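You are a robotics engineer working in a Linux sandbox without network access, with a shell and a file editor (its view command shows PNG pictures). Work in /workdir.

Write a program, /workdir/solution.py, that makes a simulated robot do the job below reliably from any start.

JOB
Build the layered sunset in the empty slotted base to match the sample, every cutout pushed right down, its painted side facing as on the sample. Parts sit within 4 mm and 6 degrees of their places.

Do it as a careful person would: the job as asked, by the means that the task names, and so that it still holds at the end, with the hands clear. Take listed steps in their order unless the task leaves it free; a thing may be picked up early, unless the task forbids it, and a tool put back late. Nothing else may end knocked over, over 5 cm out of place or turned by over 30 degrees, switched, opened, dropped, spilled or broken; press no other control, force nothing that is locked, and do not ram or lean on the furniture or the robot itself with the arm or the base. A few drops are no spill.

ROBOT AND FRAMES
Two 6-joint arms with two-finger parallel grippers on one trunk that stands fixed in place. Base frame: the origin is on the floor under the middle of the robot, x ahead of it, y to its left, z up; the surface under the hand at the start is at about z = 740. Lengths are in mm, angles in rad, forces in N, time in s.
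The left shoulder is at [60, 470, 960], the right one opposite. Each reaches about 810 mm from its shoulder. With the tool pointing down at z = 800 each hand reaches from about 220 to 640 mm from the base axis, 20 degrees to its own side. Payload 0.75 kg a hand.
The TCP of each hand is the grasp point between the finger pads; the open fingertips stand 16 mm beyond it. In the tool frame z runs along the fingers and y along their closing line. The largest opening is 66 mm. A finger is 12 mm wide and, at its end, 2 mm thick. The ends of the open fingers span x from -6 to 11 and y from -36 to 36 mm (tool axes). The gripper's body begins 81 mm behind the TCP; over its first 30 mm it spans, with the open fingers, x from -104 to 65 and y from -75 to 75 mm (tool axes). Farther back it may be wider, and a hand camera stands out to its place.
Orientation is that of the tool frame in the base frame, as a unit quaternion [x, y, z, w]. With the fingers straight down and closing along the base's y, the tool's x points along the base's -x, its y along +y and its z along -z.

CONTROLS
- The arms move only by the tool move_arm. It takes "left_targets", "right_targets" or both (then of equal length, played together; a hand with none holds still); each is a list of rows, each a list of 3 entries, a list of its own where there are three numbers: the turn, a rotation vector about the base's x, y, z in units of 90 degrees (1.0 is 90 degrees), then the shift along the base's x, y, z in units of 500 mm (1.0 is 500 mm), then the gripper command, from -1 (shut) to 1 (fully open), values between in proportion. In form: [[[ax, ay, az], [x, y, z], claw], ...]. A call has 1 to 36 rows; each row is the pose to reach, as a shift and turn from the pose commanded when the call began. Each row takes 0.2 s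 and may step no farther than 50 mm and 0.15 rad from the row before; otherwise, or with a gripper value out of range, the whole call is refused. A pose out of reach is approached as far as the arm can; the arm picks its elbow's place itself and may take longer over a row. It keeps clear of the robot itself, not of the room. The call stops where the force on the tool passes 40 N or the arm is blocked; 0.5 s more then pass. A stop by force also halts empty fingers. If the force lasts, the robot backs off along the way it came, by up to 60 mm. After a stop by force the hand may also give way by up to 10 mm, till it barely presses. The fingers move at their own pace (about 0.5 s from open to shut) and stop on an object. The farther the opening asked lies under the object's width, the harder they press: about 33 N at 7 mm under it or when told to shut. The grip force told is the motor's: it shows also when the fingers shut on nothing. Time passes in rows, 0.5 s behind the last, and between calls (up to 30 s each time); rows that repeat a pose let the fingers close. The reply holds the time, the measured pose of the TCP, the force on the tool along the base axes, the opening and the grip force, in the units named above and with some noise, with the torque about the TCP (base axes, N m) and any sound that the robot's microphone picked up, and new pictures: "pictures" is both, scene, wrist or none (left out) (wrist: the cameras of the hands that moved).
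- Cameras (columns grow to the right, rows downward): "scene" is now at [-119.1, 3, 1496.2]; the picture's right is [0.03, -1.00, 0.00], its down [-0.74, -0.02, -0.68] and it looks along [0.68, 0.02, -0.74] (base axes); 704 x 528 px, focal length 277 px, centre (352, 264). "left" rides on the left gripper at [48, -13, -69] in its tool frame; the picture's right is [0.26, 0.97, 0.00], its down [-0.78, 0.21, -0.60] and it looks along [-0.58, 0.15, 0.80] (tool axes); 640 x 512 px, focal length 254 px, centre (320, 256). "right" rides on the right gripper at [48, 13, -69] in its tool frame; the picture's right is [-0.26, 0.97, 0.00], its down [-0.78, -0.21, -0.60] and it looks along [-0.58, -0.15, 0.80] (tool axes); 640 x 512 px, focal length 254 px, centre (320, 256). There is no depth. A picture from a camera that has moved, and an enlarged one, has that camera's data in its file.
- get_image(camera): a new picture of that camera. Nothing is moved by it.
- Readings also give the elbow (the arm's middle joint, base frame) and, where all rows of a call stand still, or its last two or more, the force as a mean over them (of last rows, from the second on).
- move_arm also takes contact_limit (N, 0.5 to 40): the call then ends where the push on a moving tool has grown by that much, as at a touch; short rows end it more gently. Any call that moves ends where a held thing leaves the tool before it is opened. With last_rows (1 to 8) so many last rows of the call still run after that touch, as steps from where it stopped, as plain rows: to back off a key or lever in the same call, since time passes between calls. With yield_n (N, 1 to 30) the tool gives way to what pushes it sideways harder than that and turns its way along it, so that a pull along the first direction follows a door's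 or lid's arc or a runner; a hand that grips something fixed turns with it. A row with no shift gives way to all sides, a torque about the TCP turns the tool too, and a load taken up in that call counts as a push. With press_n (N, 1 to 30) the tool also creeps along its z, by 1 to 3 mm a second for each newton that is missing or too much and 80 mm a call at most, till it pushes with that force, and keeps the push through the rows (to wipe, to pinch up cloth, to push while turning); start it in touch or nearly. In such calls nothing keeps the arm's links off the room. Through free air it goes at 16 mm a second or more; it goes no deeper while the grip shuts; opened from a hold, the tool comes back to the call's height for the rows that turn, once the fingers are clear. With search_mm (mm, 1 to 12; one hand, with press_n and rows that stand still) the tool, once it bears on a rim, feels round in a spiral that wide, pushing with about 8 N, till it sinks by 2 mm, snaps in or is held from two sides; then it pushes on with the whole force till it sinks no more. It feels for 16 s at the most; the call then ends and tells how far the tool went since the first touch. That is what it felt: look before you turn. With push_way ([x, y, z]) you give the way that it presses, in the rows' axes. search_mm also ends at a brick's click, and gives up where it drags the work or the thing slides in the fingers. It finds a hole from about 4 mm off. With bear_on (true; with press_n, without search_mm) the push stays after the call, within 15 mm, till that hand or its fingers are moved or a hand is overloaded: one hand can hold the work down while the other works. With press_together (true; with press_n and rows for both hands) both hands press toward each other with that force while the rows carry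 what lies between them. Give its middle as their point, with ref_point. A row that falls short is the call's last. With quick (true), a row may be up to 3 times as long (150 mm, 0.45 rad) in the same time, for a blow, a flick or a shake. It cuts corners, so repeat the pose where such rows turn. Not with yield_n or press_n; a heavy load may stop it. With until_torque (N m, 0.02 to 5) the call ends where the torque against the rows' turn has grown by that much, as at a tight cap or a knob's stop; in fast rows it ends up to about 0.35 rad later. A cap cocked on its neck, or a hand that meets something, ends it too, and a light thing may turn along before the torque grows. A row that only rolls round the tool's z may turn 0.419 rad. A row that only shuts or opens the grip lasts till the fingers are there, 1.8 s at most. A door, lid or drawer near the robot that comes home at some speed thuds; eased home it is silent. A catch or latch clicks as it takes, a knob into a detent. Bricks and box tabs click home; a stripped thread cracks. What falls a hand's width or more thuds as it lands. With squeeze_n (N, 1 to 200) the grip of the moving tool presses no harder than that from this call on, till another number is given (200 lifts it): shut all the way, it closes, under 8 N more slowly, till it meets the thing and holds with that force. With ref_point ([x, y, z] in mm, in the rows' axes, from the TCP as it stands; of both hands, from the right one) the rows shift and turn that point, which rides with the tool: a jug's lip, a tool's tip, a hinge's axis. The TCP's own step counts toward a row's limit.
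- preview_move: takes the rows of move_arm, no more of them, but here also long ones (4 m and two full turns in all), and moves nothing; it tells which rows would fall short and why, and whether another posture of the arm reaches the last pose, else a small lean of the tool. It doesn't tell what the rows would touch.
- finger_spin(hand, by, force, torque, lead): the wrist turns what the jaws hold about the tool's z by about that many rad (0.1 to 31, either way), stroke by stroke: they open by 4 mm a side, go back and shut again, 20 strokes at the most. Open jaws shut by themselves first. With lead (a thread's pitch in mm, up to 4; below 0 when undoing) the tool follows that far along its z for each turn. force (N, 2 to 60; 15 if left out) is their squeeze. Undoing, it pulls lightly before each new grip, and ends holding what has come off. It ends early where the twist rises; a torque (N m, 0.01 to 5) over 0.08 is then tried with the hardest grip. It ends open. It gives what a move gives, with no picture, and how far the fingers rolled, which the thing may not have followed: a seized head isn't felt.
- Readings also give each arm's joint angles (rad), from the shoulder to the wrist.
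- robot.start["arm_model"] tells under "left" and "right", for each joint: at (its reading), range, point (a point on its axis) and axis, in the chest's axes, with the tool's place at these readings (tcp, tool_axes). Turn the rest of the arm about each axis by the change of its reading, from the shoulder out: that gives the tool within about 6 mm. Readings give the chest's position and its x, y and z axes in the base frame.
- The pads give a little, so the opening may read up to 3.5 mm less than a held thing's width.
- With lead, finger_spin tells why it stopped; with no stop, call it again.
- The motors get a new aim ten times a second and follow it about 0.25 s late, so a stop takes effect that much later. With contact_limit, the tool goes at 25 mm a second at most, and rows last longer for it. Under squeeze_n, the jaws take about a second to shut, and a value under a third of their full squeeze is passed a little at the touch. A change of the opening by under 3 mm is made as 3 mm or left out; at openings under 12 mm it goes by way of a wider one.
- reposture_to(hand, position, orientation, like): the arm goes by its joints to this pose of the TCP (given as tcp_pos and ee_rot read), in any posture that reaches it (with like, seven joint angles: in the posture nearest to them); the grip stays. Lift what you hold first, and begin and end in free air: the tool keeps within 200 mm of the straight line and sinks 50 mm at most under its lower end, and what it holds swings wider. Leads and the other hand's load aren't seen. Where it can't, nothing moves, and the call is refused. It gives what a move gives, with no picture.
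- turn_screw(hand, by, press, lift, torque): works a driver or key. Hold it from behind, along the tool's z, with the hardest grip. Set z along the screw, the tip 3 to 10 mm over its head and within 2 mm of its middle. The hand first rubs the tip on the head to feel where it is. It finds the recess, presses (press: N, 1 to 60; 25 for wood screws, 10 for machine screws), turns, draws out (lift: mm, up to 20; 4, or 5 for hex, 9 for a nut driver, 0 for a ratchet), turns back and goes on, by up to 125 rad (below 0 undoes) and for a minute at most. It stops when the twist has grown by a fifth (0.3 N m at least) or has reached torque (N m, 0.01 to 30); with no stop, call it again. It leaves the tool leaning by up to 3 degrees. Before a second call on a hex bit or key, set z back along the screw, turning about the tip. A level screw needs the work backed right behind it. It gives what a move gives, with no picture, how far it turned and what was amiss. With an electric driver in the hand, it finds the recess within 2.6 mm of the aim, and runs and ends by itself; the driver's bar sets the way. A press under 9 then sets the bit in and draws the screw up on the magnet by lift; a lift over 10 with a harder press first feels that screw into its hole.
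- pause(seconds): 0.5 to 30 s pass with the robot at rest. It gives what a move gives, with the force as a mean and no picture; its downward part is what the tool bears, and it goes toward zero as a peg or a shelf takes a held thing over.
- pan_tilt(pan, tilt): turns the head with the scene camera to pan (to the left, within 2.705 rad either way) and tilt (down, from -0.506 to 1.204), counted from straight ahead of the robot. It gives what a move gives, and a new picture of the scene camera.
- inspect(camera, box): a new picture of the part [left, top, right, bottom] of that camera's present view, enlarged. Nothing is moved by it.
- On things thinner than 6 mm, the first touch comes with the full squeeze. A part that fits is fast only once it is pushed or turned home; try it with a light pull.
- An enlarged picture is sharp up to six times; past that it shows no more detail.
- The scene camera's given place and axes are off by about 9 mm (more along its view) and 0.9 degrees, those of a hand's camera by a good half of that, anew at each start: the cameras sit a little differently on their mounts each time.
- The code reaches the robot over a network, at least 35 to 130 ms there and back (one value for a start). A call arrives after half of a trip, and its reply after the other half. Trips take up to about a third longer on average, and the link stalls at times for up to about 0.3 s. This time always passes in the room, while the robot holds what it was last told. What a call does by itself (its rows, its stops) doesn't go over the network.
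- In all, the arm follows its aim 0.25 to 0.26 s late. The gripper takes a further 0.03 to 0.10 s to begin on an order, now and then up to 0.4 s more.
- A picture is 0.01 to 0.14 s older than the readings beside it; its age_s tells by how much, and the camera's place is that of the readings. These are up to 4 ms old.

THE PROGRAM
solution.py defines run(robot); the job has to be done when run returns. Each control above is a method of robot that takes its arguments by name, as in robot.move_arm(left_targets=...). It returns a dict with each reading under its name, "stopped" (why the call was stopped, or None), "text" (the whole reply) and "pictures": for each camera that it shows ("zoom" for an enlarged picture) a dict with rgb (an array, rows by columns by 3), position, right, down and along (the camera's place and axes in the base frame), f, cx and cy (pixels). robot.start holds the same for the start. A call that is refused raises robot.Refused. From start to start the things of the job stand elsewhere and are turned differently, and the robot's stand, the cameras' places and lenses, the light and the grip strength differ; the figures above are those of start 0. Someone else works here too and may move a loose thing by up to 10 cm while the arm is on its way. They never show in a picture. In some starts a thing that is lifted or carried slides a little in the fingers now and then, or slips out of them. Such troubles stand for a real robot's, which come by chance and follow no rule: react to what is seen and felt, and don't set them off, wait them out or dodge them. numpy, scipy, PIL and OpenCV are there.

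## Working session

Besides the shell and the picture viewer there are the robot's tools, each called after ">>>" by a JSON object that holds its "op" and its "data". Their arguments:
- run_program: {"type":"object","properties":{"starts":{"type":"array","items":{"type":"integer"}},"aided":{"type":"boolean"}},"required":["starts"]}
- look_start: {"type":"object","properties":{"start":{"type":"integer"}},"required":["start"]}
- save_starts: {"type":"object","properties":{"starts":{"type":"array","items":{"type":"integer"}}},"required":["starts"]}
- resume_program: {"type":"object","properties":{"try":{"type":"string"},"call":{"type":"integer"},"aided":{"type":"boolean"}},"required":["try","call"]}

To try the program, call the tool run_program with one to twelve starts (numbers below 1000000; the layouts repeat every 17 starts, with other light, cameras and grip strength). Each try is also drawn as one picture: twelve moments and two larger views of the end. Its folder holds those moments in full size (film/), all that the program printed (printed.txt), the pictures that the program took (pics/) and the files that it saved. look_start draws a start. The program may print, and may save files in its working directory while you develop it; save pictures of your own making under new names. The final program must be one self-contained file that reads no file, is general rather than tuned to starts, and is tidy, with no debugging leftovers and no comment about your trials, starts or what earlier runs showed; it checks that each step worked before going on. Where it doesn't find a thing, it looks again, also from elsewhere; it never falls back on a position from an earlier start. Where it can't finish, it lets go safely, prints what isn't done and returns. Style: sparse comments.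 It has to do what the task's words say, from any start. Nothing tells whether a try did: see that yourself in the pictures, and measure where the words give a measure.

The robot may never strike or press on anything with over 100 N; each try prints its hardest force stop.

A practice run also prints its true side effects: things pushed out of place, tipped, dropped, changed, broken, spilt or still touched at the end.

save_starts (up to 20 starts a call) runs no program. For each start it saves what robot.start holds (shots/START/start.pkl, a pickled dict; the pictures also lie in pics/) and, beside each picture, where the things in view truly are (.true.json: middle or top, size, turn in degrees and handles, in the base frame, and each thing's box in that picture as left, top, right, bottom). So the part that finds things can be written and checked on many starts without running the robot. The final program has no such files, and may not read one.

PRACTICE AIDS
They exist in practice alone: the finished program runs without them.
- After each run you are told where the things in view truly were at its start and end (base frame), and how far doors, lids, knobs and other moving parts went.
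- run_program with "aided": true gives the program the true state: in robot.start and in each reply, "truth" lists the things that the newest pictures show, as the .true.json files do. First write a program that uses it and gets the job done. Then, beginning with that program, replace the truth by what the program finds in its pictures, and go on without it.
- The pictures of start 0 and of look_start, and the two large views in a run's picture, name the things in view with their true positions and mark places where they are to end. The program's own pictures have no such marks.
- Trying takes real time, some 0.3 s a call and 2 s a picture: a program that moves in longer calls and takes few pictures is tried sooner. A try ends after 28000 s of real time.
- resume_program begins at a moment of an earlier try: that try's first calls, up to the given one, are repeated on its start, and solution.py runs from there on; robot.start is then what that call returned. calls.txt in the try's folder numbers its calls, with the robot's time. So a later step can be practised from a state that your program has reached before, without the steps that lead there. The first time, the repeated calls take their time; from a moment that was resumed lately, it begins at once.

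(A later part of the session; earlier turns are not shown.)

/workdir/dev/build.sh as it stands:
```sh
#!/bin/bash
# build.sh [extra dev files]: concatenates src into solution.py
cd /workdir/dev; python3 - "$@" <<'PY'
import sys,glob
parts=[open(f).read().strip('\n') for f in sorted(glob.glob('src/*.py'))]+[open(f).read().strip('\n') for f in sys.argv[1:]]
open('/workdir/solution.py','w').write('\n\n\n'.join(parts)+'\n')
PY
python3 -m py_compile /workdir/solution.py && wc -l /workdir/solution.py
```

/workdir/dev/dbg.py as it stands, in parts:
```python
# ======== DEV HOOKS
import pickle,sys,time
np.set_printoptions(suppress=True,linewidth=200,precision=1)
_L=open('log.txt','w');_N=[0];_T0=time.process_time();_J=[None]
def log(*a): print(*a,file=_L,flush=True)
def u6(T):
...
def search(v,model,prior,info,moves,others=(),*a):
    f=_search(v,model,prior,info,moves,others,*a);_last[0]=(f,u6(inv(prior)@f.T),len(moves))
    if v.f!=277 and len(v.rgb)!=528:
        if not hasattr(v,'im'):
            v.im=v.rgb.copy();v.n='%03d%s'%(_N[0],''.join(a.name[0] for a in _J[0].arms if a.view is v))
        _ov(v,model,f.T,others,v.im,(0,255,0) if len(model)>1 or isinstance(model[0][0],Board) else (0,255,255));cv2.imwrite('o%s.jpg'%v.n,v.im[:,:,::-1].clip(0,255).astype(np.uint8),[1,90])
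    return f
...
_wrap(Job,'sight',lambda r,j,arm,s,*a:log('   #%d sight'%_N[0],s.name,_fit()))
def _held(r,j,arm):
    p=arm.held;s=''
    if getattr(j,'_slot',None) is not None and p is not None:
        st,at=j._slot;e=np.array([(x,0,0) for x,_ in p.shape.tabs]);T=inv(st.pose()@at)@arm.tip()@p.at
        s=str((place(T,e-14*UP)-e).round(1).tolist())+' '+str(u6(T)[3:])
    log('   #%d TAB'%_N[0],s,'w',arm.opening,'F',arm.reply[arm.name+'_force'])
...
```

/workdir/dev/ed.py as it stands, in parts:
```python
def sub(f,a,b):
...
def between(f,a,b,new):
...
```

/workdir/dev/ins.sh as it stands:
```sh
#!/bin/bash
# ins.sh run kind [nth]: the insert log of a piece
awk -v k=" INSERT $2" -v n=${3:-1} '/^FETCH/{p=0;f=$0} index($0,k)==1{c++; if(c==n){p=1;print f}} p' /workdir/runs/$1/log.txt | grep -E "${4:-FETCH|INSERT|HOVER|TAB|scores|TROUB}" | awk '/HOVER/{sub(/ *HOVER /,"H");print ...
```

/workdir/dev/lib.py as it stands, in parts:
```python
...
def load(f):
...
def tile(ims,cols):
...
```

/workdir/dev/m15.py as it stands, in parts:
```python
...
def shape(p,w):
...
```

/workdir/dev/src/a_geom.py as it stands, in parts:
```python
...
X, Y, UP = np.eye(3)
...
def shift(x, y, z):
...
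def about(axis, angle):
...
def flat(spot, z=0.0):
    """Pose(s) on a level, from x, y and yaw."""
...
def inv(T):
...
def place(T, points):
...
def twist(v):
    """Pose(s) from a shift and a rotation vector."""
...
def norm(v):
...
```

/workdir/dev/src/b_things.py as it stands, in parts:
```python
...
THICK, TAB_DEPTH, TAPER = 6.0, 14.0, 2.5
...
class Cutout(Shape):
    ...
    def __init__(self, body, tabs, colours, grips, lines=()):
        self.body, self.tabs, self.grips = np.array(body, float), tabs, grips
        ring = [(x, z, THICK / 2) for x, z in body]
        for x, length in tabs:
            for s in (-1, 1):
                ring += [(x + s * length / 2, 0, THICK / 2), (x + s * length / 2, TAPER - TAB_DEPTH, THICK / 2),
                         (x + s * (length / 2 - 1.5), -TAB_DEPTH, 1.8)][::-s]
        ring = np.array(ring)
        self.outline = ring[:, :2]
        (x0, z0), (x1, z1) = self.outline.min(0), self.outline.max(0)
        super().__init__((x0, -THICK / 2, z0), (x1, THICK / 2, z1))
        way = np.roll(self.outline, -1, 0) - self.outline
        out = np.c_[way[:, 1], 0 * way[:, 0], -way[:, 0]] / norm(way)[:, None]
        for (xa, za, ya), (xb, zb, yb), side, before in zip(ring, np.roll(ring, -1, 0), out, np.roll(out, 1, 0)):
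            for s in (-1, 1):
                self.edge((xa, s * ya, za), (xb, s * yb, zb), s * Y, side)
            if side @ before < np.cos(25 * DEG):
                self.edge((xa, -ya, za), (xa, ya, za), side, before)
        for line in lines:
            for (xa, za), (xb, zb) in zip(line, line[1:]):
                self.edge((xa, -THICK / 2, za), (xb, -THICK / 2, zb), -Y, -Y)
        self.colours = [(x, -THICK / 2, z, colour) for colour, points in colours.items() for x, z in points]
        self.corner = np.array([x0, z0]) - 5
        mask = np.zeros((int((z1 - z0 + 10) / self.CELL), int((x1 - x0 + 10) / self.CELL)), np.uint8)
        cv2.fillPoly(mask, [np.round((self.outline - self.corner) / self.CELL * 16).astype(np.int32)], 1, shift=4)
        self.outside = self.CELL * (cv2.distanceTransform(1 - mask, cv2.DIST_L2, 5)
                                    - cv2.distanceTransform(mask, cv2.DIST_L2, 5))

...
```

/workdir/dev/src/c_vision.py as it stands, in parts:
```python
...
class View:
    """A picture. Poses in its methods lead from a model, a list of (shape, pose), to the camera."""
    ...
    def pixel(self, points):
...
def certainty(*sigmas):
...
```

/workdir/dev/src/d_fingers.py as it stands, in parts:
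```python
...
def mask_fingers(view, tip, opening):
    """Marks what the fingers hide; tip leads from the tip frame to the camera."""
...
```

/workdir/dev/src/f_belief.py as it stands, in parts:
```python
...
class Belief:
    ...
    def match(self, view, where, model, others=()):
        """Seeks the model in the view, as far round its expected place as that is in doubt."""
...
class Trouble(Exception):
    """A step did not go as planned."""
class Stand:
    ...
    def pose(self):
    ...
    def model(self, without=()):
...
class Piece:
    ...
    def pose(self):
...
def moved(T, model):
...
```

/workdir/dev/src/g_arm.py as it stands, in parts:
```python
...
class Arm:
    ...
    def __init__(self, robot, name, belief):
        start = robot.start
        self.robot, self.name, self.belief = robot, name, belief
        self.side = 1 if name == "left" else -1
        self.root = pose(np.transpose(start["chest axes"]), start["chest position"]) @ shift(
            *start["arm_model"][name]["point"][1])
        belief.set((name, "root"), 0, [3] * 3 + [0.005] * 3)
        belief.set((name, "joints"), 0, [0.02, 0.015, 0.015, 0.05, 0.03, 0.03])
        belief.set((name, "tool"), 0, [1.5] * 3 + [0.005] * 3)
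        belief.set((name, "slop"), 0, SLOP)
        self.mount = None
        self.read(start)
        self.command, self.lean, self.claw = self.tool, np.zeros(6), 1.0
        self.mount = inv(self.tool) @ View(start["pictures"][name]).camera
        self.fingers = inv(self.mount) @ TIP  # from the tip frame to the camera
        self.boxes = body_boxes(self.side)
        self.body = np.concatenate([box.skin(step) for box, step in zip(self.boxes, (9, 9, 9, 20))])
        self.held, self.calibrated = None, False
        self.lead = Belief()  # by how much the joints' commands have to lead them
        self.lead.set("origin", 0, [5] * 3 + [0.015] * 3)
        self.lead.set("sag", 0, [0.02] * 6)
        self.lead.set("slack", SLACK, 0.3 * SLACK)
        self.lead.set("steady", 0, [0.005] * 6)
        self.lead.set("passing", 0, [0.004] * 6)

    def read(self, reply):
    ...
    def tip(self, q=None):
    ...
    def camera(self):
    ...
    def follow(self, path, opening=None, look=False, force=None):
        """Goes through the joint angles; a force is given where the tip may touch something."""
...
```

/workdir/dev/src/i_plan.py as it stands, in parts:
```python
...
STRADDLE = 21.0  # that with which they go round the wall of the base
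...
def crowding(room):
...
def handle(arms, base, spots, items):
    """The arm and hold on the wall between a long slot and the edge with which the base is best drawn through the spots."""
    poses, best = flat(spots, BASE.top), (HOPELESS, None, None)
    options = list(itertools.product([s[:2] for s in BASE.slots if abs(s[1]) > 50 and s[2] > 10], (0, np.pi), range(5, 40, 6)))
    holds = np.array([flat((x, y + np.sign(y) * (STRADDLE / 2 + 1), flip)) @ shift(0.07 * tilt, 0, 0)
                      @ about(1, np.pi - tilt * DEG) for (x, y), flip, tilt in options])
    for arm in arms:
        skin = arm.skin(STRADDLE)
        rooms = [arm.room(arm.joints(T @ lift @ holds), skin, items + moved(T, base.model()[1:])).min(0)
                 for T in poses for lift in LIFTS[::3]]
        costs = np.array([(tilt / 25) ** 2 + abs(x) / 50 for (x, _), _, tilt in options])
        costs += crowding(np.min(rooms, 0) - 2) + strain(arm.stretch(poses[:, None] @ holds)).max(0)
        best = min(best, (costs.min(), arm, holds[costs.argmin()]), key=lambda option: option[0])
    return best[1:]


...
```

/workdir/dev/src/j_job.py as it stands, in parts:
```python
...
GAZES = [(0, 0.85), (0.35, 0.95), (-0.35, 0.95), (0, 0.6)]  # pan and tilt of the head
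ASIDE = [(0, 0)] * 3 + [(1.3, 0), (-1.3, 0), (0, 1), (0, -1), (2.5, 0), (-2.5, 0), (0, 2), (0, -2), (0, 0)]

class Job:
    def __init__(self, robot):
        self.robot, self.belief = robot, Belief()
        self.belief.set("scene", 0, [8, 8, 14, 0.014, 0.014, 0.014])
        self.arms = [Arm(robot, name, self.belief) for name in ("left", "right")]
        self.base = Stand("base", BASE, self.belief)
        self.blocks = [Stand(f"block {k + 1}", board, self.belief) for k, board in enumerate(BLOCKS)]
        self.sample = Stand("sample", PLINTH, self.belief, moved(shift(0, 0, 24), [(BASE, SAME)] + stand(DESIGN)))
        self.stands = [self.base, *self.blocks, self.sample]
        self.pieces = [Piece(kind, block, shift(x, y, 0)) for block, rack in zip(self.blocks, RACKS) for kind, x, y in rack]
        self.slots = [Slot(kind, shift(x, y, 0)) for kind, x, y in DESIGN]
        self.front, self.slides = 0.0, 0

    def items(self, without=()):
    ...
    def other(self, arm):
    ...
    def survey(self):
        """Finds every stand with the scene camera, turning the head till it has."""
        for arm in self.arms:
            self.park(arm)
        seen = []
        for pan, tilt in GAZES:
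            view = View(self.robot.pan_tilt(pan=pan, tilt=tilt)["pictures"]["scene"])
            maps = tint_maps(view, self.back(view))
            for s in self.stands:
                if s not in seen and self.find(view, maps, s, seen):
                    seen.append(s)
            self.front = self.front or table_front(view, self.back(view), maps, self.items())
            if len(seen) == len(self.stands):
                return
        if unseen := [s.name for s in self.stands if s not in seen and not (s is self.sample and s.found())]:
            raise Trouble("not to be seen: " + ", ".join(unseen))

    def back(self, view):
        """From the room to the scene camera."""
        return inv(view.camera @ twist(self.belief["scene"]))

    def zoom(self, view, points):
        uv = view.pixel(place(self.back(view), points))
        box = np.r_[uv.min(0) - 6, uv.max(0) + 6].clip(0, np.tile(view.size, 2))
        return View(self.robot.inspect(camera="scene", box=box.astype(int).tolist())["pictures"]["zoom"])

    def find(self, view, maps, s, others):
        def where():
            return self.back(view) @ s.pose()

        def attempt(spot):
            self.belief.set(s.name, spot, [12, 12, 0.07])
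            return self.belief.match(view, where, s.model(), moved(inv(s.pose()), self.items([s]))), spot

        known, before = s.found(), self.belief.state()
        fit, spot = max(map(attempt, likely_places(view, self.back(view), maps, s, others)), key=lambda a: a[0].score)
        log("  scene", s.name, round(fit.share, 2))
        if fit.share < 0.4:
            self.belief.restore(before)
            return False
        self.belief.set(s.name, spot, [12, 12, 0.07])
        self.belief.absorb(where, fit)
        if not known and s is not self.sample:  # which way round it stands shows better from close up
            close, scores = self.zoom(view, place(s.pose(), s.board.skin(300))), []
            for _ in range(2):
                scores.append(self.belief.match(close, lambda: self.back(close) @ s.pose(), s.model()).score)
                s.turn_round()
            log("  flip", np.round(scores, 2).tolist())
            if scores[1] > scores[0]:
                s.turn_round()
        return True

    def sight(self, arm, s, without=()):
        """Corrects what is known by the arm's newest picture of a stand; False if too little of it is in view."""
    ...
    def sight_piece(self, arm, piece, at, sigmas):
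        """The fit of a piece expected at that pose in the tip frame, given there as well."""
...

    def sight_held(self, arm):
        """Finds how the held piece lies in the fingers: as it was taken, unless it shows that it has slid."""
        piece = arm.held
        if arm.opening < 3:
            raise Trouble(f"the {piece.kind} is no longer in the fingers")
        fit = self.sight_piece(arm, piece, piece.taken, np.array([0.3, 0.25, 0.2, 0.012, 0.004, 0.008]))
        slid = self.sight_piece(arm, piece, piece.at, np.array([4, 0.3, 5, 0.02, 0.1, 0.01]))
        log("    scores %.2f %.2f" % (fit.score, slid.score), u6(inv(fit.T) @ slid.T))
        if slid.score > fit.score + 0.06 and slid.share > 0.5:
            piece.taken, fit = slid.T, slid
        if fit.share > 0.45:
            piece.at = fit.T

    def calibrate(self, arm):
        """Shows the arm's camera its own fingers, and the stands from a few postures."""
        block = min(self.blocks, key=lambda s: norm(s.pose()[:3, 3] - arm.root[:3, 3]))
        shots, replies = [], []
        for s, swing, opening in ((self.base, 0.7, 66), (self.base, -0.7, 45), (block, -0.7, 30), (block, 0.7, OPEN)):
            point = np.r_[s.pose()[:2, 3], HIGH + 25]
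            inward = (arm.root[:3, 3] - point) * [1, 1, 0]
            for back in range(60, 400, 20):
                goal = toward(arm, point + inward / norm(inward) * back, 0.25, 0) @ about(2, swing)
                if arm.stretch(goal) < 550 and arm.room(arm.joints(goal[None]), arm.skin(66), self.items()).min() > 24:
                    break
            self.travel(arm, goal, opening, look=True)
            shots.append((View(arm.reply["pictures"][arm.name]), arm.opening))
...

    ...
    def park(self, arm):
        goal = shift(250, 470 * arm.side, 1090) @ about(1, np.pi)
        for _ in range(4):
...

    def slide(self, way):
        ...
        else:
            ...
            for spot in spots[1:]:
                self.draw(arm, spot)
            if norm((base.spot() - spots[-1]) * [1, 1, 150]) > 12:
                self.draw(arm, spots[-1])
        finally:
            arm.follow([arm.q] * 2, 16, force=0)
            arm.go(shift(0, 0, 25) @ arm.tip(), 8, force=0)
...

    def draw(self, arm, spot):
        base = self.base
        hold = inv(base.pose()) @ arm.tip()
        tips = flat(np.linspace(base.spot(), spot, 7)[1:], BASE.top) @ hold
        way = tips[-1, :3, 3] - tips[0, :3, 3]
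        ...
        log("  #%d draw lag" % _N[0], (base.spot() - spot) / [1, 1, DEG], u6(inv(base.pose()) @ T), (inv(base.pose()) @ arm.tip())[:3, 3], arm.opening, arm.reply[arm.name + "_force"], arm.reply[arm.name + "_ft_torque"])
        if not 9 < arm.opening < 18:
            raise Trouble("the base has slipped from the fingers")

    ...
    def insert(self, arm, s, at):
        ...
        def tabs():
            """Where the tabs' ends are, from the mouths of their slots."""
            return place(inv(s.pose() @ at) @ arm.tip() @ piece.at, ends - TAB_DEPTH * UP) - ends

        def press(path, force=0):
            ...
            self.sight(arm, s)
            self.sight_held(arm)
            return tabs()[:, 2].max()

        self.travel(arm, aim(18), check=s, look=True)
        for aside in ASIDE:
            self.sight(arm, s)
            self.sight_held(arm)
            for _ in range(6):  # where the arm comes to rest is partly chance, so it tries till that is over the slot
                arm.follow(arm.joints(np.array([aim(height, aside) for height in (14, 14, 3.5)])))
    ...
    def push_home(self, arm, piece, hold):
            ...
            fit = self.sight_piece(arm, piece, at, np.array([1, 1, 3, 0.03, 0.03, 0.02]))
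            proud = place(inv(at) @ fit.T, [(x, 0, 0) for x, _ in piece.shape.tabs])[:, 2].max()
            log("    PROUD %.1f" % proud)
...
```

```bash
cd /workdir/dev && python3 - <<'E'
from ed import *
# drag
sub('j','''    def draw(self, arm, spot):
        base = self.base
        hold = inv(base.pose()) @ arm.tip()
''','''    def draw(self, arm, hold, spot):
        base = self.base
        hold = pose(hold[:3, :3], (*place(inv(base.pose()), arm.tip()[:3, 3])[:2], -8))
''')
sub('j','self.draw(arm, spot)','self.draw(arm, hold, spot)')
sub('j','self.draw(arm, spots[-1])','self.draw(arm, hold, spots[-1])')
sub('j','arm.follow([arm.q] * 2, 16, force=0)','arm.follow([arm.q] * 2, max(arm.opening + 4, 18), force=0)')
sub('j','if not 9 < arm.opening < 18:','if not 9 < arm.opening < 20:')
sub('i','''        costs = np.array([(tilt / 25) ** 2 + abs(x) / 50 for (x, _), _, tilt in options])
        costs += crowding(''','''        costs = np.array([(tilt / 25) ** 2 for _, _, tilt in options]) + (lever.mean(0) / 40) ** 2
        costs += crowding(''')
sub('i','''    for arm in arms:
        skin = arm.skin(STRADDLE)''','''    steps = np.diff(spots, axis=0)[:, None] * [1, 1, 80]
    rub, (x, y, _) = steps / norm(steps)[..., None].clip(1e-6), np.moveaxis(poses[1:, :3, :3] @ holds[:, :3, 3].T, 1, 0)
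    lever = abs(80 * rub[..., 2] - x * rub[..., 1] + y * rub[..., 0])  # with which the friction twists the grip
    for arm in arms:
        skin = arm.skin(STRADDLE)''')
# side look
sub('j','''    def zoom(self, view, points):
        uv = view.pixel(place(self.back(view), points))
        box = np.r_[uv.min(0) - 6, uv.max(0) + 6].clip(0, np.tile(view.size, 2))
        return View(self.robot.inspect(camera="scene", box=box.astype(int).tolist())["pictures"]["zoom"])
''','''    def zoom(self, arm, points):
        """An enlarged view of the points from the arm's camera, or without an arm from the scene camera."""
        whole = arm.whole if arm else self.scene
        uv = whole.pixel(place(self.back(arm), points))
        box = np.r_[uv.min(0) - 6, uv.max(0) + 6].clip(0, np.tile(whole.size, 2)).astype(int)
        if (box[2:] - box[:2]).min() < 20:
            return None
        reply = self.robot.inspect(camera=arm.name if arm else "scene", box=box.tolist())
        view = View(reply["pictures"]["zoom"])
        if arm:
            arm.read(reply)
            mask_fingers(view, arm.fingers, arm.opening)
        return view
''')
sub('j','''    def back(self, view):
        """From the room to the scene camera."""
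        return inv(view.camera @ twist(self.belief["scene"]))''','''    def back(self, arm=None):
        """From the room to the arm's camera, or without an arm to the scene camera."""
        return inv(arm.camera() if arm else self.scene.camera @ twist(self.belief["scene"]))''')
s=open('src/j_job.py').read()
s=s.replace('self.back(view)','self.back()').replace('self.back(close)','self.back()').replace('self.zoom(view, ','self.zoom(None, ')
s=s.replace('view = View(self.robot.pan_tilt','view = self.scene = View(self.robot.pan_tilt').replace('self.front, self.slides = 0.0, 0','self.scene, self.front, self.slides = None, 0.0, 0')
s=s.replace('self.belief.match(close, lambda: self.back() @ s.pose(), s.model())','self.belief.match(close, where, s.model())')
open('src/j_job.py','w').write(s)
sub('g','''        self.mount = inv(self.tool) @ View(start["pictures"][name]).camera''','''        self.whole = View(start["pictures"][name])
        self.mount = inv(self.tool) @ self.whole.camera''')
between('j','    def sight_held(self','    def calibrate','''    def sight_held(self, arm, s, doubt=False):
        """Finds how the held piece lies in the fingers: as it was taken, unless it shows that it has slid."""
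        piece, firm = arm.held, np.array([0.3, 0.25, 0.2, 0.012, 0.004, 0.008])
        if arm.opening < 3:
            raise Trouble(f"the {piece.kind} is no longer in the fingers")
        fit = self.sight_piece(arm, piece, piece.taken, firm)
        slid = self.sight_piece(arm, piece, piece.at, SLIDING)
        log("    scores %.2f %.2f" % (fit.score, slid.score), u6(inv(fit.T) @ slid.T))
        piece.at, better = fit.T if fit.share > 0.45 else piece.at, slid.score > fit.score + 0.06 and slid.share > 0.5
        if better or doubt or fit.share < 0.6:
            found = self.side_look(arm, s)
            if found is None and better:
                piece.taken = piece.at = slid.T
            elif found is not None and norm(place(found, piece.shape.feet) - place(piece.at, piece.shape.feet)).max() > 1.5:
                piece.taken = piece.at = self.sight_piece(arm, piece, found, firm).T

    def side_look(self, arm, s):
        """The held piece's pose in the fingers, as a camera that faces it sees it against the stand; or None."""
        piece, at = arm.held, arm.tip() @ arm.held.at
        grip = shift(*inv(piece.at)[:3, 3])

        def facing(eye):
            way = place(inv(at), inv(self.back(eye))[:3, 3])
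            return abs(way[1]) / norm(way)

        for eye in sorted((eye for eye in (None, self.other(arm)) if facing(eye) > 0.3), key=facing, reverse=True):
            view = self.zoom(eye, np.r_[place(s.pose(), s.board.skin(300)), place(at, piece.shape.skin(20))])
            if view is None:
                continue
            others = moved(inv(s.pose()), self.items([s]) + arm.items() + [(piece.shape, at)])
            board = self.belief.match(view, lambda: self.back(eye) @ s.pose(), s.model(), others)
            expected = board.T @ inv(s.pose()) @ at @ grip
            moves = np.random.default_rng(0).normal(size=(20000, 6)) * SLIDING * 1.5
            fit = view.search([(piece.shape, inv(grip))], expected, certainty(*SLIDING), moves,
                              moved(inv(at @ grip), self.items() + arm.items()), 3, 3)
            log("    SIDE", eye and eye.name, "%.2f board %.2f piece %.2f n%d" % (facing(eye), board.share, fit.share, fit.count), u6(inv(expected) @ fit.T))
            if board.share > 0.4 and fit.share > 0.6 and fit.count > 25:
                return piece.at @ grip @ inv(expected) @ fit.T @ inv(grip)

''')
sub('j','ASIDE = [','SLIDING = np.array([5, 0.3, 6, 0.015, 0.1, 0.01])  # how far a piece may have slid in the fingers\nASIDE = [')
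sub('b','''        self.body, self.tabs, self.grips = np.array(body, float), tabs, grips
''','''        self.tabs, self.grips = tabs, grips
        self.feet = np.array([(x, 0, -TAB_DEPTH) for x, _ in tabs])
''')
sub('j','''        piece = arm.held
        ends = np.array([(x, 0, 0) for x, _ in piece.shape.tabs])
''','''        piece, feet = arm.held, arm.held.shape.feet
''')
sub('j','piece.at, ends - TAB_DEPTH * UP) - ends','piece.at, feet) - feet * X')
sub('j','''            self.sight_held(arm)
            return tabs()''','''            self.sight_held(arm, s)
            return tabs()''')
sub('j','''        for aside in ASIDE:
            self.sight(arm, s)
            self.sight_held(arm)
''','''        for attempt, aside in enumerate(ASIDE):
            self.sight(arm, s)
            self.sight_held(arm, s, doubt=attempt > 0 or SIDE_ALWAYS)
''')
sub('j','place(inv(at) @ fit.T, [(x, 0, 0) for x, _ in piece.shape.tabs])[:, 2].max()','place(inv(at) @ fit.T, piece.shape.feet)[:, 2].max() + TAB_DEPTH')
sub('j','goal = shift(250, 470 * arm.side, 1090) @ about(1, np.pi)','goal = flat((250, 470 * arm.side, -1.2 * arm.side), 1090) @ about(1, np.pi)')
sub('dbg.py','def _held(r,j,arm):','def _held(r,j,arm,*a,**k):')
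sub('dbg.py','import pickle,sys,time','import pickle,sys,time\nSIDE_ALWAYS=True')
sub('dbg.py',"''.join(a.name[0] for a in _J[0].arms if a.view is v))","''.join(a.name[0] for a in _J[0].arms if a.view is v) or 'z')")
sub('dbg.py',"if v.f!=277 and len(v.rgb)!=528:","if v is not _J[0].scene:")
E
grep -n "\.body" src/*.py | grep -v "arm.body\|self.body"; ./build.sh dbg.py
```

```text
1700 /workdir/solution.py
```

>>> {"op": "run_program", "data": {"starts": [100,104,110], "aided": true}}

```text
start 100: the program crashed; ended at 777 s after 427 calls; force stops 0; side effects: bay sky is still touched; bay sky does not stay where it was left; picture: runs/032_start100/film.png
truly, at the start (base frame, mm): slotted base middle [442.0, 127.0, 752.0], turned -57.0 degrees; sky panel middle [486.0, 445.0, 828.0], turned -92.0 degrees; lighthouse cutout middle [435.0, 542.0, 793.0], turned -92.0 degrees; cloud cutout middle [431.0, 457.0, 804.0], turned -92.0 degrees; tall pine cutout middle [427.0, 362.0, 791.0], turned -92.0 degrees; hill cutout middle [378.0, 504.0, 773.0], turned -92.0 degrees; short pine cutout middle [373.0, 369.0, 779.0], turned -92.0 degrees; mountain cutout middle [346.0, -211.0, 788.0], turned -80.0 degrees; sun cutout middle [276.0, -132.0, 804.0], turned -80.0 degrees; sailboat cutout middle [292.0, -220.0, 788.0], turned -80.0 degrees; cloud cutout middle [307.0, -309.0, 804.0], turned -80.0 degrees; wave cutout middle [238.0, -230.0, 763.0], turned -80.0 degrees; drying block middle [431.0, 447.0, 750.0], turned -92.0 degrees; drying block middle [292.0, -220.0, 750.0], turned -80.0 degrees; glued sunset sample middle [699.0, 54.0, 862.0], turned -84.0 degrees
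truly, at the end (base frame, mm): slotted base middle [292.0, 67.0, 752.0], turned -82.0 degrees; sky panel middle [346.0, 76.0, 866.0], turned -82.0 degrees; lighthouse cutout middle [277.0, -27.0, 797.0], turned -81.0 degrees; cloud cutout middle [310.0, 139.0, 808.0], turned -81.0 degrees; tall pine cutout middle [427.0, 362.0, 791.0], turned -92.0 degrees; hill cutout middle [255.0, 129.0, 777.0], turned -81.0 degrees; short pine cutout middle [180.0, 72.0, 743.0], turned -132.0 degrees; mountain cutout middle [292.0, 67.0, 792.0], turned -82.0 degrees; sun cutout middle [320.0, 71.0, 808.0], turned -82.0 degrees; sailboat cutout middle [268.0, 37.0, 792.0], turned -82.0 degrees; cloud cutout middle [329.0, 4.0, 808.0], turned -82.0 degrees; wave cutout middle [244.0, 8.0, 767.0], turned -82.0 degrees; drying block middle [291.0, -221.0, 750.0], turned -80.0 degrees; glued sunset sample middle [699.0, 54.0, 862.0], turned -84.0 degrees; drying block middle [430.0, 447.0, 750.0], turned -92.0 degrees
Looking again: the sky does not go into its slot
Traceback (most recent call last):
  File "solution.py", line 1700, in run
    _run(_Robot(robot));j=_J[0];print('calls',_N[0],'cpu %.0f'%(time.process_time()-_T0),'placed',len(j.base.pieces),[p.kind for p in j.pieces if not p.seated])
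    ~~~~^^^^^^^^^^^^^^^
  File "solution.py", line 1615, in run
    Job(robot).build()
    ~~~~~~~~~~~~~~~~^^
  File "solution.py", line 1602, in build
    self.step()
    ~~~~~~~~~^^
  File "solution.py", line 1574, in step
    return self.deliver(arm)
           ~~~~~~~~~~~~^^^^^
  File "solution.py", line 1595, in deliver
    self.insert(arm, *(piece.home if piece.tries % 4 in (3, 0) else (self.base, piece.slot.at)))
    ~~~~~~~~~~~^^^^^^^^^^^^^^^^^^^^^^^^^^^^^^^^^^^^^^^^^^^^^^^^^^^^^^^^^^^^^^^^^^^^^^^^^^^^^^^^^
  File "solution.py", line 1650, in g
    r=f(*a,**k);return r
  File "solution.py", line 1521, in insert
    self.sight_held(arm, s, doubt=attempt > 0 or SIDE_ALWAYS)
    ~~~~~~~~~~~~~~~^^^^^^^^^^^^^^^^^^^^^^^^^^^^^^^^^^^^^^^^^^
  File "solution.py", line 1650, in g
    r=f(*a,**k);return r
  File "solution.py", line 1332, in sight_held
    found = self.side_look(arm, s)
  File "solution.py", line 1348, in side_look
    view = self.zoom(eye, np.r_[place(s.pose(), s.board.skin(300)), place(at, piece.shape.skin(20))])
  File "solution.py", line 1268, in zoom
    arm.read(reply)
    ~~~~~~~~^^^^^^^
  File "solution.py", line 751, in read
    self.tool = pose(Rotation.from_quat(reply[self.name + "_ee_rot"]).as_matrix(), reply[self.name + "_tcp_pos"])
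                                        ~~~~~^^^^^^^^^^^^^^^^^^^^^^^
KeyError: 'right_ee_rot'

start 104: the program crashed; ended at 176 s after 65 calls; force stops 0; side effects: bay fir is still touched; picture: runs/032_start104/film.png
truly, at the start (base frame, mm): slotted base middle [476.0, 75.0, 752.0], turned -32.0 degrees; sky panel middle [507.0, 371.0, 828.0], turned -114.0 degrees; lighthouse cutout middle [495.0, 480.0, 793.0], turned -114.0 degrees; cloud cutout middle [461.0, 402.0, 804.0], turned -114.0 degrees; tall pine cutout middle [422.0, 315.0, 791.0], turned -114.0 degrees; hill cutout middle [428.0, 466.0, 773.0], turned -114.0 degrees; short pine cutout middle [374.0, 342.0, 779.0], turned -114.0 degrees; mountain cutout middle [588.0, -276.0, 788.0], turned -75.0 degrees; sun cutout middle [512.0, -203.0, 804.0], turned -75.0 degrees; sailboat cutout middle [534.0, -290.0, 788.0], turned -75.0 degrees; cloud cutout middle [557.0, -377.0, 804.0], turned -75.0 degrees; wave cutout middle [481.0, -304.0, 763.0], turned -75.0 degrees; drying block middle [457.0, 393.0, 750.0], turned -114.0 degrees; glued sunset sample middle [744.0, 107.0, 862.0], turned -86.0 degrees
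truly, at the end (base frame, mm): slotted base middle [325.0, -43.0, 752.0], turned -62.0 degrees; sky panel middle [507.0, 371.0, 828.0], turned -114.0 degrees; hill cutout middle [428.0, 466.0, 773.0], turned -114.0 degrees; short pine cutout middle [255.0, -29.0, 814.0], turned -62.0 degrees; mountain cutout middle [586.0, -277.0, 788.0], turned -75.0 degrees; sun cutout middle [510.0, -203.0, 804.0], turned -75.0 degrees; sailboat cutout middle [533.0, -290.0, 788.0], turned -75.0 degrees; cloud cutout middle [556.0, -377.0, 804.0], turned -75.0 degrees; wave cutout middle [300.0, -116.0, 767.0], turned -62.0 degrees; drying block middle [533.0, -290.0, 750.0], turned -75.0 degrees
Traceback (most recent call last):
  File "solution.py", line 1700, in run
    _run(_Robot(robot));j=_J[0];print('calls',_N[0],'cpu %.0f'%(time.process_time()-_T0),'placed',len(j.base.pieces),[p.kind for p in j.pieces if not p.seated])
    ~~~~^^^^^^^^^^^^^^^
  File "solution.py", line 1615, in run
    Job(robot).build()
    ~~~~~~~~~~~~~~~~^^
  File "solution.py", line 1602, in build
    self.step()
    ~~~~~~~~~^^
  File "solution.py", line 1574, in step
    return self.deliver(arm)
           ~~~~~~~~~~~~^^^^^
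  File "solution.py", line 1595, in deliver
    self.insert(arm, *(piece.home if piece.tries % 4 in (3, 0) else (self.base, piece.slot.at)))
    ~~~~~~~~~~~^^^^^^^^^^^^^^^^^^^^^^^^^^^^^^^^^^^^^^^^^^^^^^^^^^^^^^^^^^^^^^^^^^^^^^^^^^^^^^^^^
  File "solution.py", line 1650, in g
    r=f(*a,**k);return r
  File "solution.py", line 1521, in insert
    self.sight_held(arm, s, doubt=attempt > 0 or SIDE_ALWAYS)
    ~~~~~~~~~~~~~~~^^^^^^^^^^^^^^^^^^^^^^^^^^^^^^^^^^^^^^^^^^
  File "solution.py", line 1650, in g
    r=f(*a,**k);return r
  File "solution.py", line 1332, in sight_held
    found = self.side_look(arm, s)
  File "solution.py", line 1348, in side_look
    view = self.zoom(eye, np.r_[place(s.pose(), s.board.skin(300)), place(at, piece.shape.skin(20))])
  File "solution.py", line 1268, in zoom
    arm.read(reply)
    ~~~~~~~~^^^^^^^
  File "solution.py", line 751, in read
    self.tool = pose(Rotation.from_quat(reply[self.name + "_ee_rot"]).as_matrix(), reply[self.name + "_tcp_pos"])
                                        ~~~~~^^^^^^^^^^^^^^^^^^^^^^^
KeyError: 'right_ee_rot'

start 110: the program ran to its end; ended at 394 s after 158 calls; force stops 0; side effects: none; picture: runs/032_start110/film.png
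truly, at the start (base frame, mm): slotted base middle [529.0, -12.0, 752.0], turned 92.0 degrees; sky panel middle [561.0, 302.0, 828.0], turned -87.0 degrees; lighthouse cutout middle [502.0, 394.0, 793.0], turned -87.0 degrees; cloud cutout middle [506.0, 309.0, 804.0], turned -87.0 degrees; tall pine cutout middle [510.0, 214.0, 791.0], turned -87.0 degrees; hill cutout middle [449.0, 352.0, 773.0], turned -87.0 degrees; short pine cutout middle [455.0, 217.0, 779.0], turned -87.0 degrees; mountain cutout middle [467.0, -337.0, 788.0], turned -73.0 degrees; sun cutout middle [387.0, -267.0, 804.0], turned -73.0 degrees; sailboat cutout middle [414.0, -353.0, 788.0], turned -73.0 degrees; cloud cutout middle [441.0, -439.0, 804.0], turned -73.0 degrees; wave cutout middle [362.0, -370.0, 763.0], turned -73.0 degrees; drying block middle [506.0, 299.0, 750.0], turned -87.0 degrees; drying block middle [414.0, -353.0, 750.0], turned -73.0 degrees; glued sunset sample middle [713.0, 64.0, 862.0], turned -92.0 degrees
truly, at the end (base frame, mm): slotted base middle [287.0, 35.0, 752.0], turned 86.0 degrees; sky panel middle [560.0, 302.0, 828.0], turned -87.0 degrees; lighthouse cutout middle [322.0, 125.0, 797.0], turned 86.0 degrees; cloud cutout middle [264.0, 106.0, 808.0], turned 86.0 degrees; tall pine cutout middle [509.0, 214.0, 791.0], turned -87.0 degrees; hill cutout middle [310.0, -33.0, 777.0], turned 85.0 degrees; short pine cutout middle [339.0, -15.0, 783.0], turned 86.0 degrees; mountain cutout middle [287.0, 35.0, 792.0], turned 86.0 degrees; sun cutout middle [260.0, 37.0, 809.0], turned 86.0 degrees; sailboat cutout middle [414.0, -353.0, 788.0], turned -73.0 degrees; cloud cutout middle [441.0, -439.0, 804.0], turned -73.0 degrees; wave cutout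 middle [413.0, -230.0, 763.0], turned -82.0 degrees; drying block middle [414.0, -353.0, 750.0], turned -73.0 degrees
Looking again: a move was stopped: stopped in row 10 (right hand): the held thing left the tool; the commanded pose is now the measured one
calls 158 cpu 46 placed 6 []
```

```bash
cd /workdir; dev/ins.sh 032_start100 short 1 "FETCH|INSERT|HOVER|TAB|scores|TROUB|SIDE|PROUD|SOUND" | head -24; echo; dev/ins.sh 032_start100 sky 1 "FETCH|INSERT|HOVER|TAB|scores|TROUB|SIDE|PROUD|SOUND" | head -16; grep -h SIDE runs/032_start110/log.txt | tr -s ' '; grep SOUND runs/032_*/log.txt
```

```text
FETCH short pine left hold [ 0. 0. 32.] z [0.05, 0.0, -1.0] D 331 cpu 20 
 INSERT short pine D 398 
 SIDE None 0.47 board 0.88 piece 0.00 n0 [ 0. 0. 0. 0. -0. -0.] s 0.57 0.61 [-0.4 -0.1 1.7 -0.1 -0.9 0. ]
 #73 TAB [[-0.4, 3.9, 19.5]] [ 0.1 -0. 1.2] w 5.1 F [-0.4, -0.7, 1.5] 
H[[-0.8, 3.7, 4.0]] H[[-1.0, 4.6, 3.6]] H[[-0.7, 4.3, 4.0]] H[[-0.8, 3.8, 4.2]] H[[-1.9, 4.2, 4.1]] H[[-0.9, 3.3, 4.0]] 
 SIDE None 0.45 board 0.87 piece 0.00 n0 [ 0. 0. 0. -0. -0. 0.] s 0.41 0.62 [-3.3 -0.4 2.7 -0.5 3.2 0. ]
 #81 TAB [[0.1, 3.2, 2.0]] [0.3 2.2 0.6] w 5.1 F [0.6, 0.1, 14.9] 
 SIDE None 0.47 board 0.89 piece 0.00 n0 [ 0. 0. 0. 0. 0. -0.] s 0.51 0.59 [ 0. -0. 1.2 -0. 0.4 0. ]
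 #83 TAB [[0.6, -0.2, 16.2]] [-0.1 0.5 0.3] w 5.1 F [1.5, -4.9, -2.2] 
H[[0.7, 1.0, 4.6]] H[[-0.3, 1.2, 4.1]] H[[0.3, 2.6, 3.5]] H[[-1.1, 2.1, 3.6]] H[[-0.3, 1.6, 3.9]] H[[-0.1, 1.5, 4.0]] 
 SIDE None 0.45 board 0.87 piece 0.00 n0 [ 0. 0. 0. 0. -0. -0.] s 0.40 0.57 [-3.7 -0.4 1.8 -0.5 4.5 -0.1]
 #91 TAB [[0.8, 2.2, 2.5]] [0. 3.3 0.3] w 5.3 F [-1.1, -0.4, 16.1] 
 SIDE None 0.46 board 0.89 piece 0.00 n0 [ 0. 0. 0. -0. 0. 0.] s 0.48 0.56 [-0. -0.1 1.8 -0.1 0.7 -0. ]
 #93 TAB [[-0.1, 2.0, 17.4]] [0.3 0.7 0.3] w 5.3 F [1.2, -5.2, -2.2] 
H[[0.0, 2.3, 4.0]] H[[0.1, 3.1, 4.1]] H[[-0.6, 2.0, 4.0]] H[[-1.3, 2.1, 4.6]] H[[-1.0, 2.0, 4.2]] H[[-0.7, 2.0, 3.6]] 
 SIDE None 0.46 board 0.84 piece 0.00 n0 [ 0. 0. 0. 0. 0. -0.] s 0.45 0.56 [-2.5 -0.2 2. -0.1 2.7 0.1]
 #101 TAB [[2.9, 2.8, 3.0]] [0.3 1.3 0.8] w 5.3 F [-2.0, 1.0, 14.4] 
 SIDE None 0.47 board 0.89 piece 0.00 n0 [ 0. 0. 0. -0. -0. -0.] s 0.51 0.57 [-1.3 -0.1 2.3 -0. 1.7 0.1]
 #103 TAB [[0.3, 2.0, 15.2]] [0. 0.2 0.5] w 5.3 F [0.7, -4.7, -2.3] 
H[[1.2, 2.3, 3.9]] H[[1.5, 2.0, 3.6]] H[[1.1, 2.5, 3.2]] H[[2.2, 2.0, 3.6]] H[[1.8, 1.8, 4.0]] H[[0.6, 1.2, 3.6]] 
 SIDE None 0.45 board 0.86 piece 0.50 n5 [ 1. -0. -1.6 -0. -0.3 -0. ] s 0.43 0.51 [-2.4 -0. 2. 0.2 1.3 -0.1]
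 #111 TAB [[2.4, 3.4, 1.6]] [0.6 0.2 0.7] w 5.3 F [-0.2, 0.0, 11.0] 
 SIDE None 0.46 board 0.87 piece 0.54 n25 [ 1.1 0. 9.6 0.3 -3.3 0. ] s 0.50 0.54 [0. 0. 1.5 0.1 0.1 0. ]
 #113 TAB [[-0.7, -0.0, 14.9]] [0.2 0.3 0.1] w 5.3 F [-0.3, -1.8, -3.2] 

FETCH sky left hold [ 0. 0. 125.] z [0.17, 0.0, -0.98] D 449 cpu 79 
 INSERT sky D 481 
 SIDE None 0.54 board 0.79 piece 0.96 n483 [ -0. -0.9 -11.2 -1.8 0. -0.7] s 0.62 0.72 [ 3. 0. -8. 0. -0.9 0. ]
 #329 TAB [[-0.1, 7.3, 8.3], [-0.1, 10.3, 8.8]] [ 2.2 -0.2 1.1] w 5.3 F [0.5, -0.7, 1.1] 
H[[0.6, 0.6, 3.5], [0.6, 1.3, 3.4]] H[[0.1, -0.4, 4.2], [0.1, -0.5, 3.7]] 
 #332 TAB [[1.7, 3.1, -1.4], [1.7, 4.9, -0.2]] [ 0.3 -0.4 0.7] w 5.3 F [1.2, -0.5, 10.5] s 0.65 0.70 [-0.5 0. 2.2 0. 0.3 0. ]
 SIDE None 0.57 board 0.79 piece 0.97 n599 [ 0.3 -0.6 0.3 -2.3 0.2 -1. ] s 0.68 0.72 [-8. 0. 0.2 -0. 2.7 0.1]
 #334 TAB [[-2.3, 0.5, 13.7], [-2.3, 1.1, 12.3]] [-0.2 0.5 0.2] w 5.3 F [0.1, -1.0, -3.6] 
H[[0.7, 2.6, 3.1], [0.7, 3.9, 3.9]] H[[0.4, 1.5, 2.8], [0.4, 1.5, 3.0]] H[[-0.7, 1.7, 2.7], [-0.7, 1.9, 2.4]] H[[-0.6, 1.7, 3.8], [-0.6, 1.7, 3.5]] H[[-0.4, 2.5, 3.6], [-0.4, 2.5, 3.8]] H[[-0.4, 1.6, 
 #341 TAB [[0.7, 3.4, -1.0], [0.7, 4.8, -0.0]] [ 0.3 -0.4 0.5] w 5.3 F [0.6, 0.0, 10.4] s 0.67 0.72 [-0.3 0. 2. 0. 0.3 0. ]
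 SIDE None 0.57 board 0.78 piece 0.97 n597 [ 0.2 -0.6 0. -2.1 0.1 -1. ] s 0.70 0.73 [-0.5 0. 1.6 0. 0.4 0. ]
 #343 TAB [[-2.6, 0.0, 14.2], [-2.6, 0.5, 13.1]] [-0.3 0.4 0.2] w 5.3 F [0.1, 0.0, -2.8] 
H[[-0.6, 1.6, 4.3], [-0.6, 2.0, 4.3]] H[[-0.5, 1.5, 4.8], [-0.5, 3.3, 4.7]] H[[-1.1, 0.5, 3.5], [-1.1, 1.4, 3.2]] H[[-0.9, 1.0, 3.0], [-0.9, 2.0, 3.0]] H[[-0.6, 1.7, 3.5], [-0.6, 2.6, 3.2]] H[[-0.3, 1
 #350 TAB [[0.5, 4.1, -0.7], [0.5, 4.6, -0.2]] [ 0.5 -0.2 0.2] w 5.3 F [0.6, 1.7, 11.0] s 0.68 0.71 [-0.4 0. 1.8 0. 0.3 0. ]
 SIDE None 0.57 board 0.78 piece 0.98 n593 [-0.3 -0.6 0.1 -2.3 -0. -1. ] s 0.68 0.74 [-9.9 0. -0.4 0. 3.1 0. ]
 #352 TAB [[-1.4, 0.7, 14.7], [-1.4, 1.2, 13.7]] [-0.1 0.3 0.2] w 5.3 F [0.4, 0.5, -3.6] 
 SIDE None 0.48 board 0.94 piece 0.93 n87 [ 0.4 0. -1.2 -0. -0.4 -0. ]
 SIDE None 0.46 board 0.93 piece 0.91 n81 [-0.1 0. 0.9 0.1 -0.1 -0. ]
 SIDE None 0.46 board 0.93 piece 0.96 n69 [-0.3 0. 1. -0. 0.4 -0. ]
 SIDE None 0.53 board 0.89 piece 0.97 n95 [-0.2 0. -0.4 0.1 -0.3 0.1]
 SIDE None 0.56 board 0.88 piece 0.96 n79 [-0.4 0. -0.8 -0. -0.6 0.2]
 SIDE None 0.53 board 0.87 piece 0.86 n63 [ 0.3 -0. 1. 0.1 0.2 0. ]
 SIDE None 0.51 board 0.87 piece 1.00 n27 [ 0.5 -0. 1.5 -0.1 0.4 0. ]
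 SIDE None 0.51 board 0.86 piece 0.89 n8 [-0.1 -0. 0.3 -0. 0.6 -0. ]
 SIDE None 0.51 board 0.87 piece 0.89 n294 [ 0. -0.2 -0.4 0.1 -0.2 0.1]
 SIDE None 0.49 board 0.86 piece 0.90 n130 [ 0.7 0. -0.3 0.3 -0.6 0.3]
 SIDE None 0.48 board 0.79 piece 0.99 n103 [-0.6 0. -0.6 0.2 -0.2 -0. ]
 SIDE None 0.47 board 0.79 piece 0.92 n72 [-0.8 0. -0.1 0.1 0.2 0. ]
```

```bash
cd /workdir; awk '/FETCH short/{p=1} p&&/ miss /{print; n++} n>36{exit}' runs/032_start100/log.txt | tr -s ' ' | cut -c1-110; python3 - <<'E'
import pickle,numpy as np
np.set_printoptions(precision=3,suppress=True,linewidth=200)
D=pickle.load(open('/workdir/runs/032_start100/moves.pkl','rb'))
for d in D:
    if 72<=d[0]<=86 or 329<=d[0]<=338: print(d[0],d[1][0],'q',d[3],'cmd-q',((d[2]-d[3])*1e3).round(),d[4].astype(int),d[5])
E
```

```text
 #60 l n8 miss [8.7 1. 1.1] [ 14 23 -30 -6 6 -25] [-1 1 1 -1 -1 1] 
 #61 l n8 miss [4.7 1.1 1.3] [ 10 3 -10 -5 -1 -11] [ 1 1 1 -1 -1 1] 
 #62 l n1 miss [2.6 0.4 1.3] [ 3 1 -8 2 4 -13] [-1 -1 1 1 1 1] 
 #63 l n1 miss [ 3. -1.5 1. ] [ 2 1 -6 -8 -4 -6] [-1 -1 1 -1 -1 1] 
 #64 l n1 miss [-0.2 -0.1 0.3] [-1 1 -4 2 7 -6] [-1 0 1 1 1 1] 
 #65 l n5 miss [ 1.5 -0.8 0.7] [ -2 1 -6 2 3 -10] [ 1 1 1 -1 -1 1] 
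 #66 l n1 miss [ 2.2 -0.9 0.8] [ 0 2 -7 -1 2 -10] [ 1 -1 1 -1 -1 1] 
 #67 l n1 miss [ 1.6 -0.9 0.8] [ -2 1 -7 1 4 -10] [ 0 -1 1 0 -1 1] 
 #68 l n1 miss [3.1 0.2 0.8] [ 4 1 -5 -1 -3 -1] [ 1 -1 1 0 -1 1] 
 #70 l n6 miss [ 0.7 -0.8 -0.1] [ 0 8 -11 -3 13 -13] [ 0 -1 -1 1 1 -1] 
 #71 l n21 miss [ 4.9 1.3 -1.6] [ 6 6 -2 13 -1 -15] [-1 1 -1 1 -1 -1] 
 #72 l n9 miss [3.6 0.9 1.6] [ 6 -4 -1 8 0 -18] [ 0 1 1 0 -1 1] 
 #74 l n3 miss [3.6 1.3 0.5] [ 9 0 -2 2 3 -9] [ 0 1 1 0 -1 0] 
 #75 l n3 miss [4.2 1.8 0.1] [ 9 -3 4 6 -6 -13] [ 0 1 1 0 -1 0] 
 #76 l n3 miss [4.1 1.4 0.5] [10 -1 -1 3 0 -6] [ 0 1 1 0 -1 0] 
 #77 l n3 miss [3.6 1.4 0.7] [ 9 -2 1 0 -1 -8] [ 0 1 1 0 -1 0] 
 #78 l n3 miss [3.8 2.3 0.6] [ 9 0 -2 5 6 -11] [ 0 1 1 0 -1 0] 
 #79 l n3 miss [3.3 1.3 0.5] [10 0 -2 -2 4 -8] [ 0 1 1 0 -1 0] 
 #80 l n5 miss [ 3.6 -2.7 6.5] [ 4 -13 -5 4 0 -9] [-1 1 1 0 -1 1] 
 #82 l n3 miss [ 0.1 -0.7 -1.2] [ 0 5 -4 -2 1 -6] [ 0 -1 1 -1 -1 1] 
 #84 l n3 miss [ 1. -0.5 1.1] [ 1 -1 -3 3 2 -5] [ 0 1 1 0 -1 1] 
 #85 l n3 miss [1.3 0.4 0.6] [ 4 1 -4 -1 6 -1] [ 0 1 1 0 -1 1] 
 #86 l n3 miss [ 2.4 0.2 -0. ] [ 3 1 -1 7 -3 -8] [ 0 1 1 0 -1 1] 
 #87 l n3 miss [1.7 1.3 0.1] [ 3 -2 3 5 -2 -5] [ 0 1 1 0 -1 1] 
 #88 l n3 miss [1.5 0.7 0.4] [ 4 -2 2 0 -3 -5] [ 0 1 1 0 -1 1] 
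 #89 l n3 miss [1.5 0.3 0.5] [ 4 0 -3 0 4 -6] [ 0 1 1 0 -1 1] 
 #90 l n5 miss [ 2.9 -4.5 7.9] [ 1 -15 -7 3 -1 -8] [ 0 1 1 -1 -1 1] 
 #92 l n3 miss [ 1.8 0.1 -0.2] [ 2 1 -1 6 -3 -12] [ 1 -1 1 -1 -1 1] 
 #94 l n3 miss [2.3 0.4 0.5] [ 5 0 -2 1 1 -8] [ 0 1 1 -1 -1 1] 
 #95 l n3 miss [3.1 0.4 0.6] [ 6 0 -3 5 1 -11] [ 0 1 1 -1 -1 1] 
 #96 l n3 miss [1.9 1. 0.5] [ 6 -3 3 -2 -4 -6] [ 0 1 1 -1 -1 1] 
 #97 l n3 miss [1.9 1.5 1.1] [ 6 -3 0 1 5 0] [ 0 1 1 -1 -1 1] 
 #98 l n3 miss [1.9 1.3 0.7] [ 6 -3 2 -1 0 0] [ 0 1 1 -1 -1 1] 
 #99 l n3 miss [2. 0.8 0.1] [ 6 2 -4 0 6 1] [ 0 1 1 -1 -1 1] 
 #100 l n5 miss [ 3.6 -4.7 8.3] [ 3 -16 -6 -1 -3 -12] [ 0 1 1 0 -1 0] 
 #102 l n3 miss [ 1.9 0. -0.6] [ 4 5 -6 0 5 -8] [ 1 -1 1 -1 1 1] 
 #104 l n3 miss [2.3 0.5 0.4] [ 5 0 -1 3 -1 -9] [ 0 1 1 -1 -1 1] 
72 l q [-1.156  0.326  1.886  0.052  0.845  0.25 ] cmd-q [-32.   6.   5.  10.  -2.  21.] [ 0  1  1  0 -1  1] [-0.4, -0.7, 1.5]
74 l q [-1.156  0.356  1.901  0.051  0.801  0.256] cmd-q [-30.   6.   5.  16.  -4.   5.] [ 0  1  1  0 -1  0] [0.4, -0.5, 1.6]
75 l q [-1.156  0.354  1.907  0.055  0.792  0.251] cmd-q [-32.   8.  -1.  13.   4.   8.] [ 0  1  1  0 -1  0] [0.2, -0.6, 2.6]
76 l q [-1.155  0.356  1.902  0.052  0.798  0.259] cmd-q [-34.   7.   3.  15.  -1.   2.] [ 0  1  1  0 -1  0] [-0.6, 0.1, 1.2]
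77 l q [-1.155  0.354  1.904  0.05   0.797  0.257] cmd-q [-35.   9.   1.  16.   0.   4.] [ 0  1  1  0 -1  0] [0.9, -1.6, 1.7]
78 l q [-1.156  0.356  1.901  0.055  0.805  0.253] cmd-q [-36.   8.   4.  12.  -7.   8.] [ 0  1  1  0 -1  0] [-0.6, -0.4, 2.3]
79 l q [-1.155  0.356  1.901  0.048  0.802  0.256] cmd-q [-38.   8.   5.  18.  -5.   6.] [ 0  1  1  0 -1  0] [0.5, 0.1, 1.4]
80 l q [-1.161  0.365  1.906  0.054  0.769  0.256] cmd-q [-38.  21.   8.  13.  -2.  14.] [-1  1  1  0 -1  1] [0.6, 0.1, 14.9]
82 l q [-1.158  0.314  1.932  0.028  0.762  0.279] cmd-q [-31. -18.   7.  20.  -4.   9.] [ 0 -1  1 -1 -1  1] [1.5, -4.9, -2.2]
84 l q [-1.156  0.332  1.953  0.027  0.711  0.285] cmd-q [-28.   8.   5.  21.  -5.   3.] [ 0  1  1  0 -1  1] [-1.1, -0.7, 2.1]
85 l q [-1.152  0.334  1.951  0.023  0.716  0.288] cmd-q [-29.   7.   7.  25. -10.   1.] [ 0  1  1  0 -1  1] [-0.1, -1.2, 2.0]
86 l q [-1.153  0.334  1.954  0.031  0.707  0.281] cmd-q [-30.   7.   5.  17.  -2.   8.] [ 0  1  1  0 -1  1] [0.1, -1.6, 1.4]
330 l q [-0.929  0.401  1.449 -0.057  1.13   0.538] cmd-q [-20. -13.  23.  10. -10.  30.] [ 0  1  1 -1 -1  1] [-0.9, -1.1, 0.9]
331 l q [-0.928  0.403  1.444 -0.061  1.139  0.544] cmd-q [-20. -16.  28.  12. -18.  26.] [ 0  1  1 -1 -1  1] [-1.0, -0.4, 1.2]
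332 l q [-0.921  0.405  1.457 -0.064  1.111  0.548] cmd-q [-27.  -8.  36.  16. -22.  26.] [ 0  1  1  0 -1  1] [1.2, -0.5, 10.5]
333 l q [-0.922  0.395  1.425 -0.063  1.168  0.545] cmd-q [-29. -41.   8.  15.  -6.  22.] [-1 -1 -1  0  1  0] [0.1, -1.0, -3.6]
335 l q [-0.922  0.395  1.46  -0.063  1.116  0.546] cmd-q [-24. -10.  18.  11.  -3.  29.] [ 0  1  1 -1 -1  1] [-0.2, -0.4, 1.5]
336 l q [-0.922  0.401  1.452 -0.068  1.126  0.554] cmd-q [-24. -15.  23.  14. -10.  22.] [ 0  1  1 -1 -1  1] [0.1, -0.6, 0.2]
337 l q [-0.922  0.401  1.453 -0.066  1.127  0.553] cmd-q [-25. -16.  24.  13. -11.  23.] [ 0  1  1 -1 -1  1] [0.2, -1.0, 0.7]
338 l q [-0.922  0.4    1.45  -0.066  1.13   0.554] cmd-q [-26. -16.  27.  15. -14.  21.] [ 0  1  1  0 -1  1] [-0.4, -0.8, 1.3]
```

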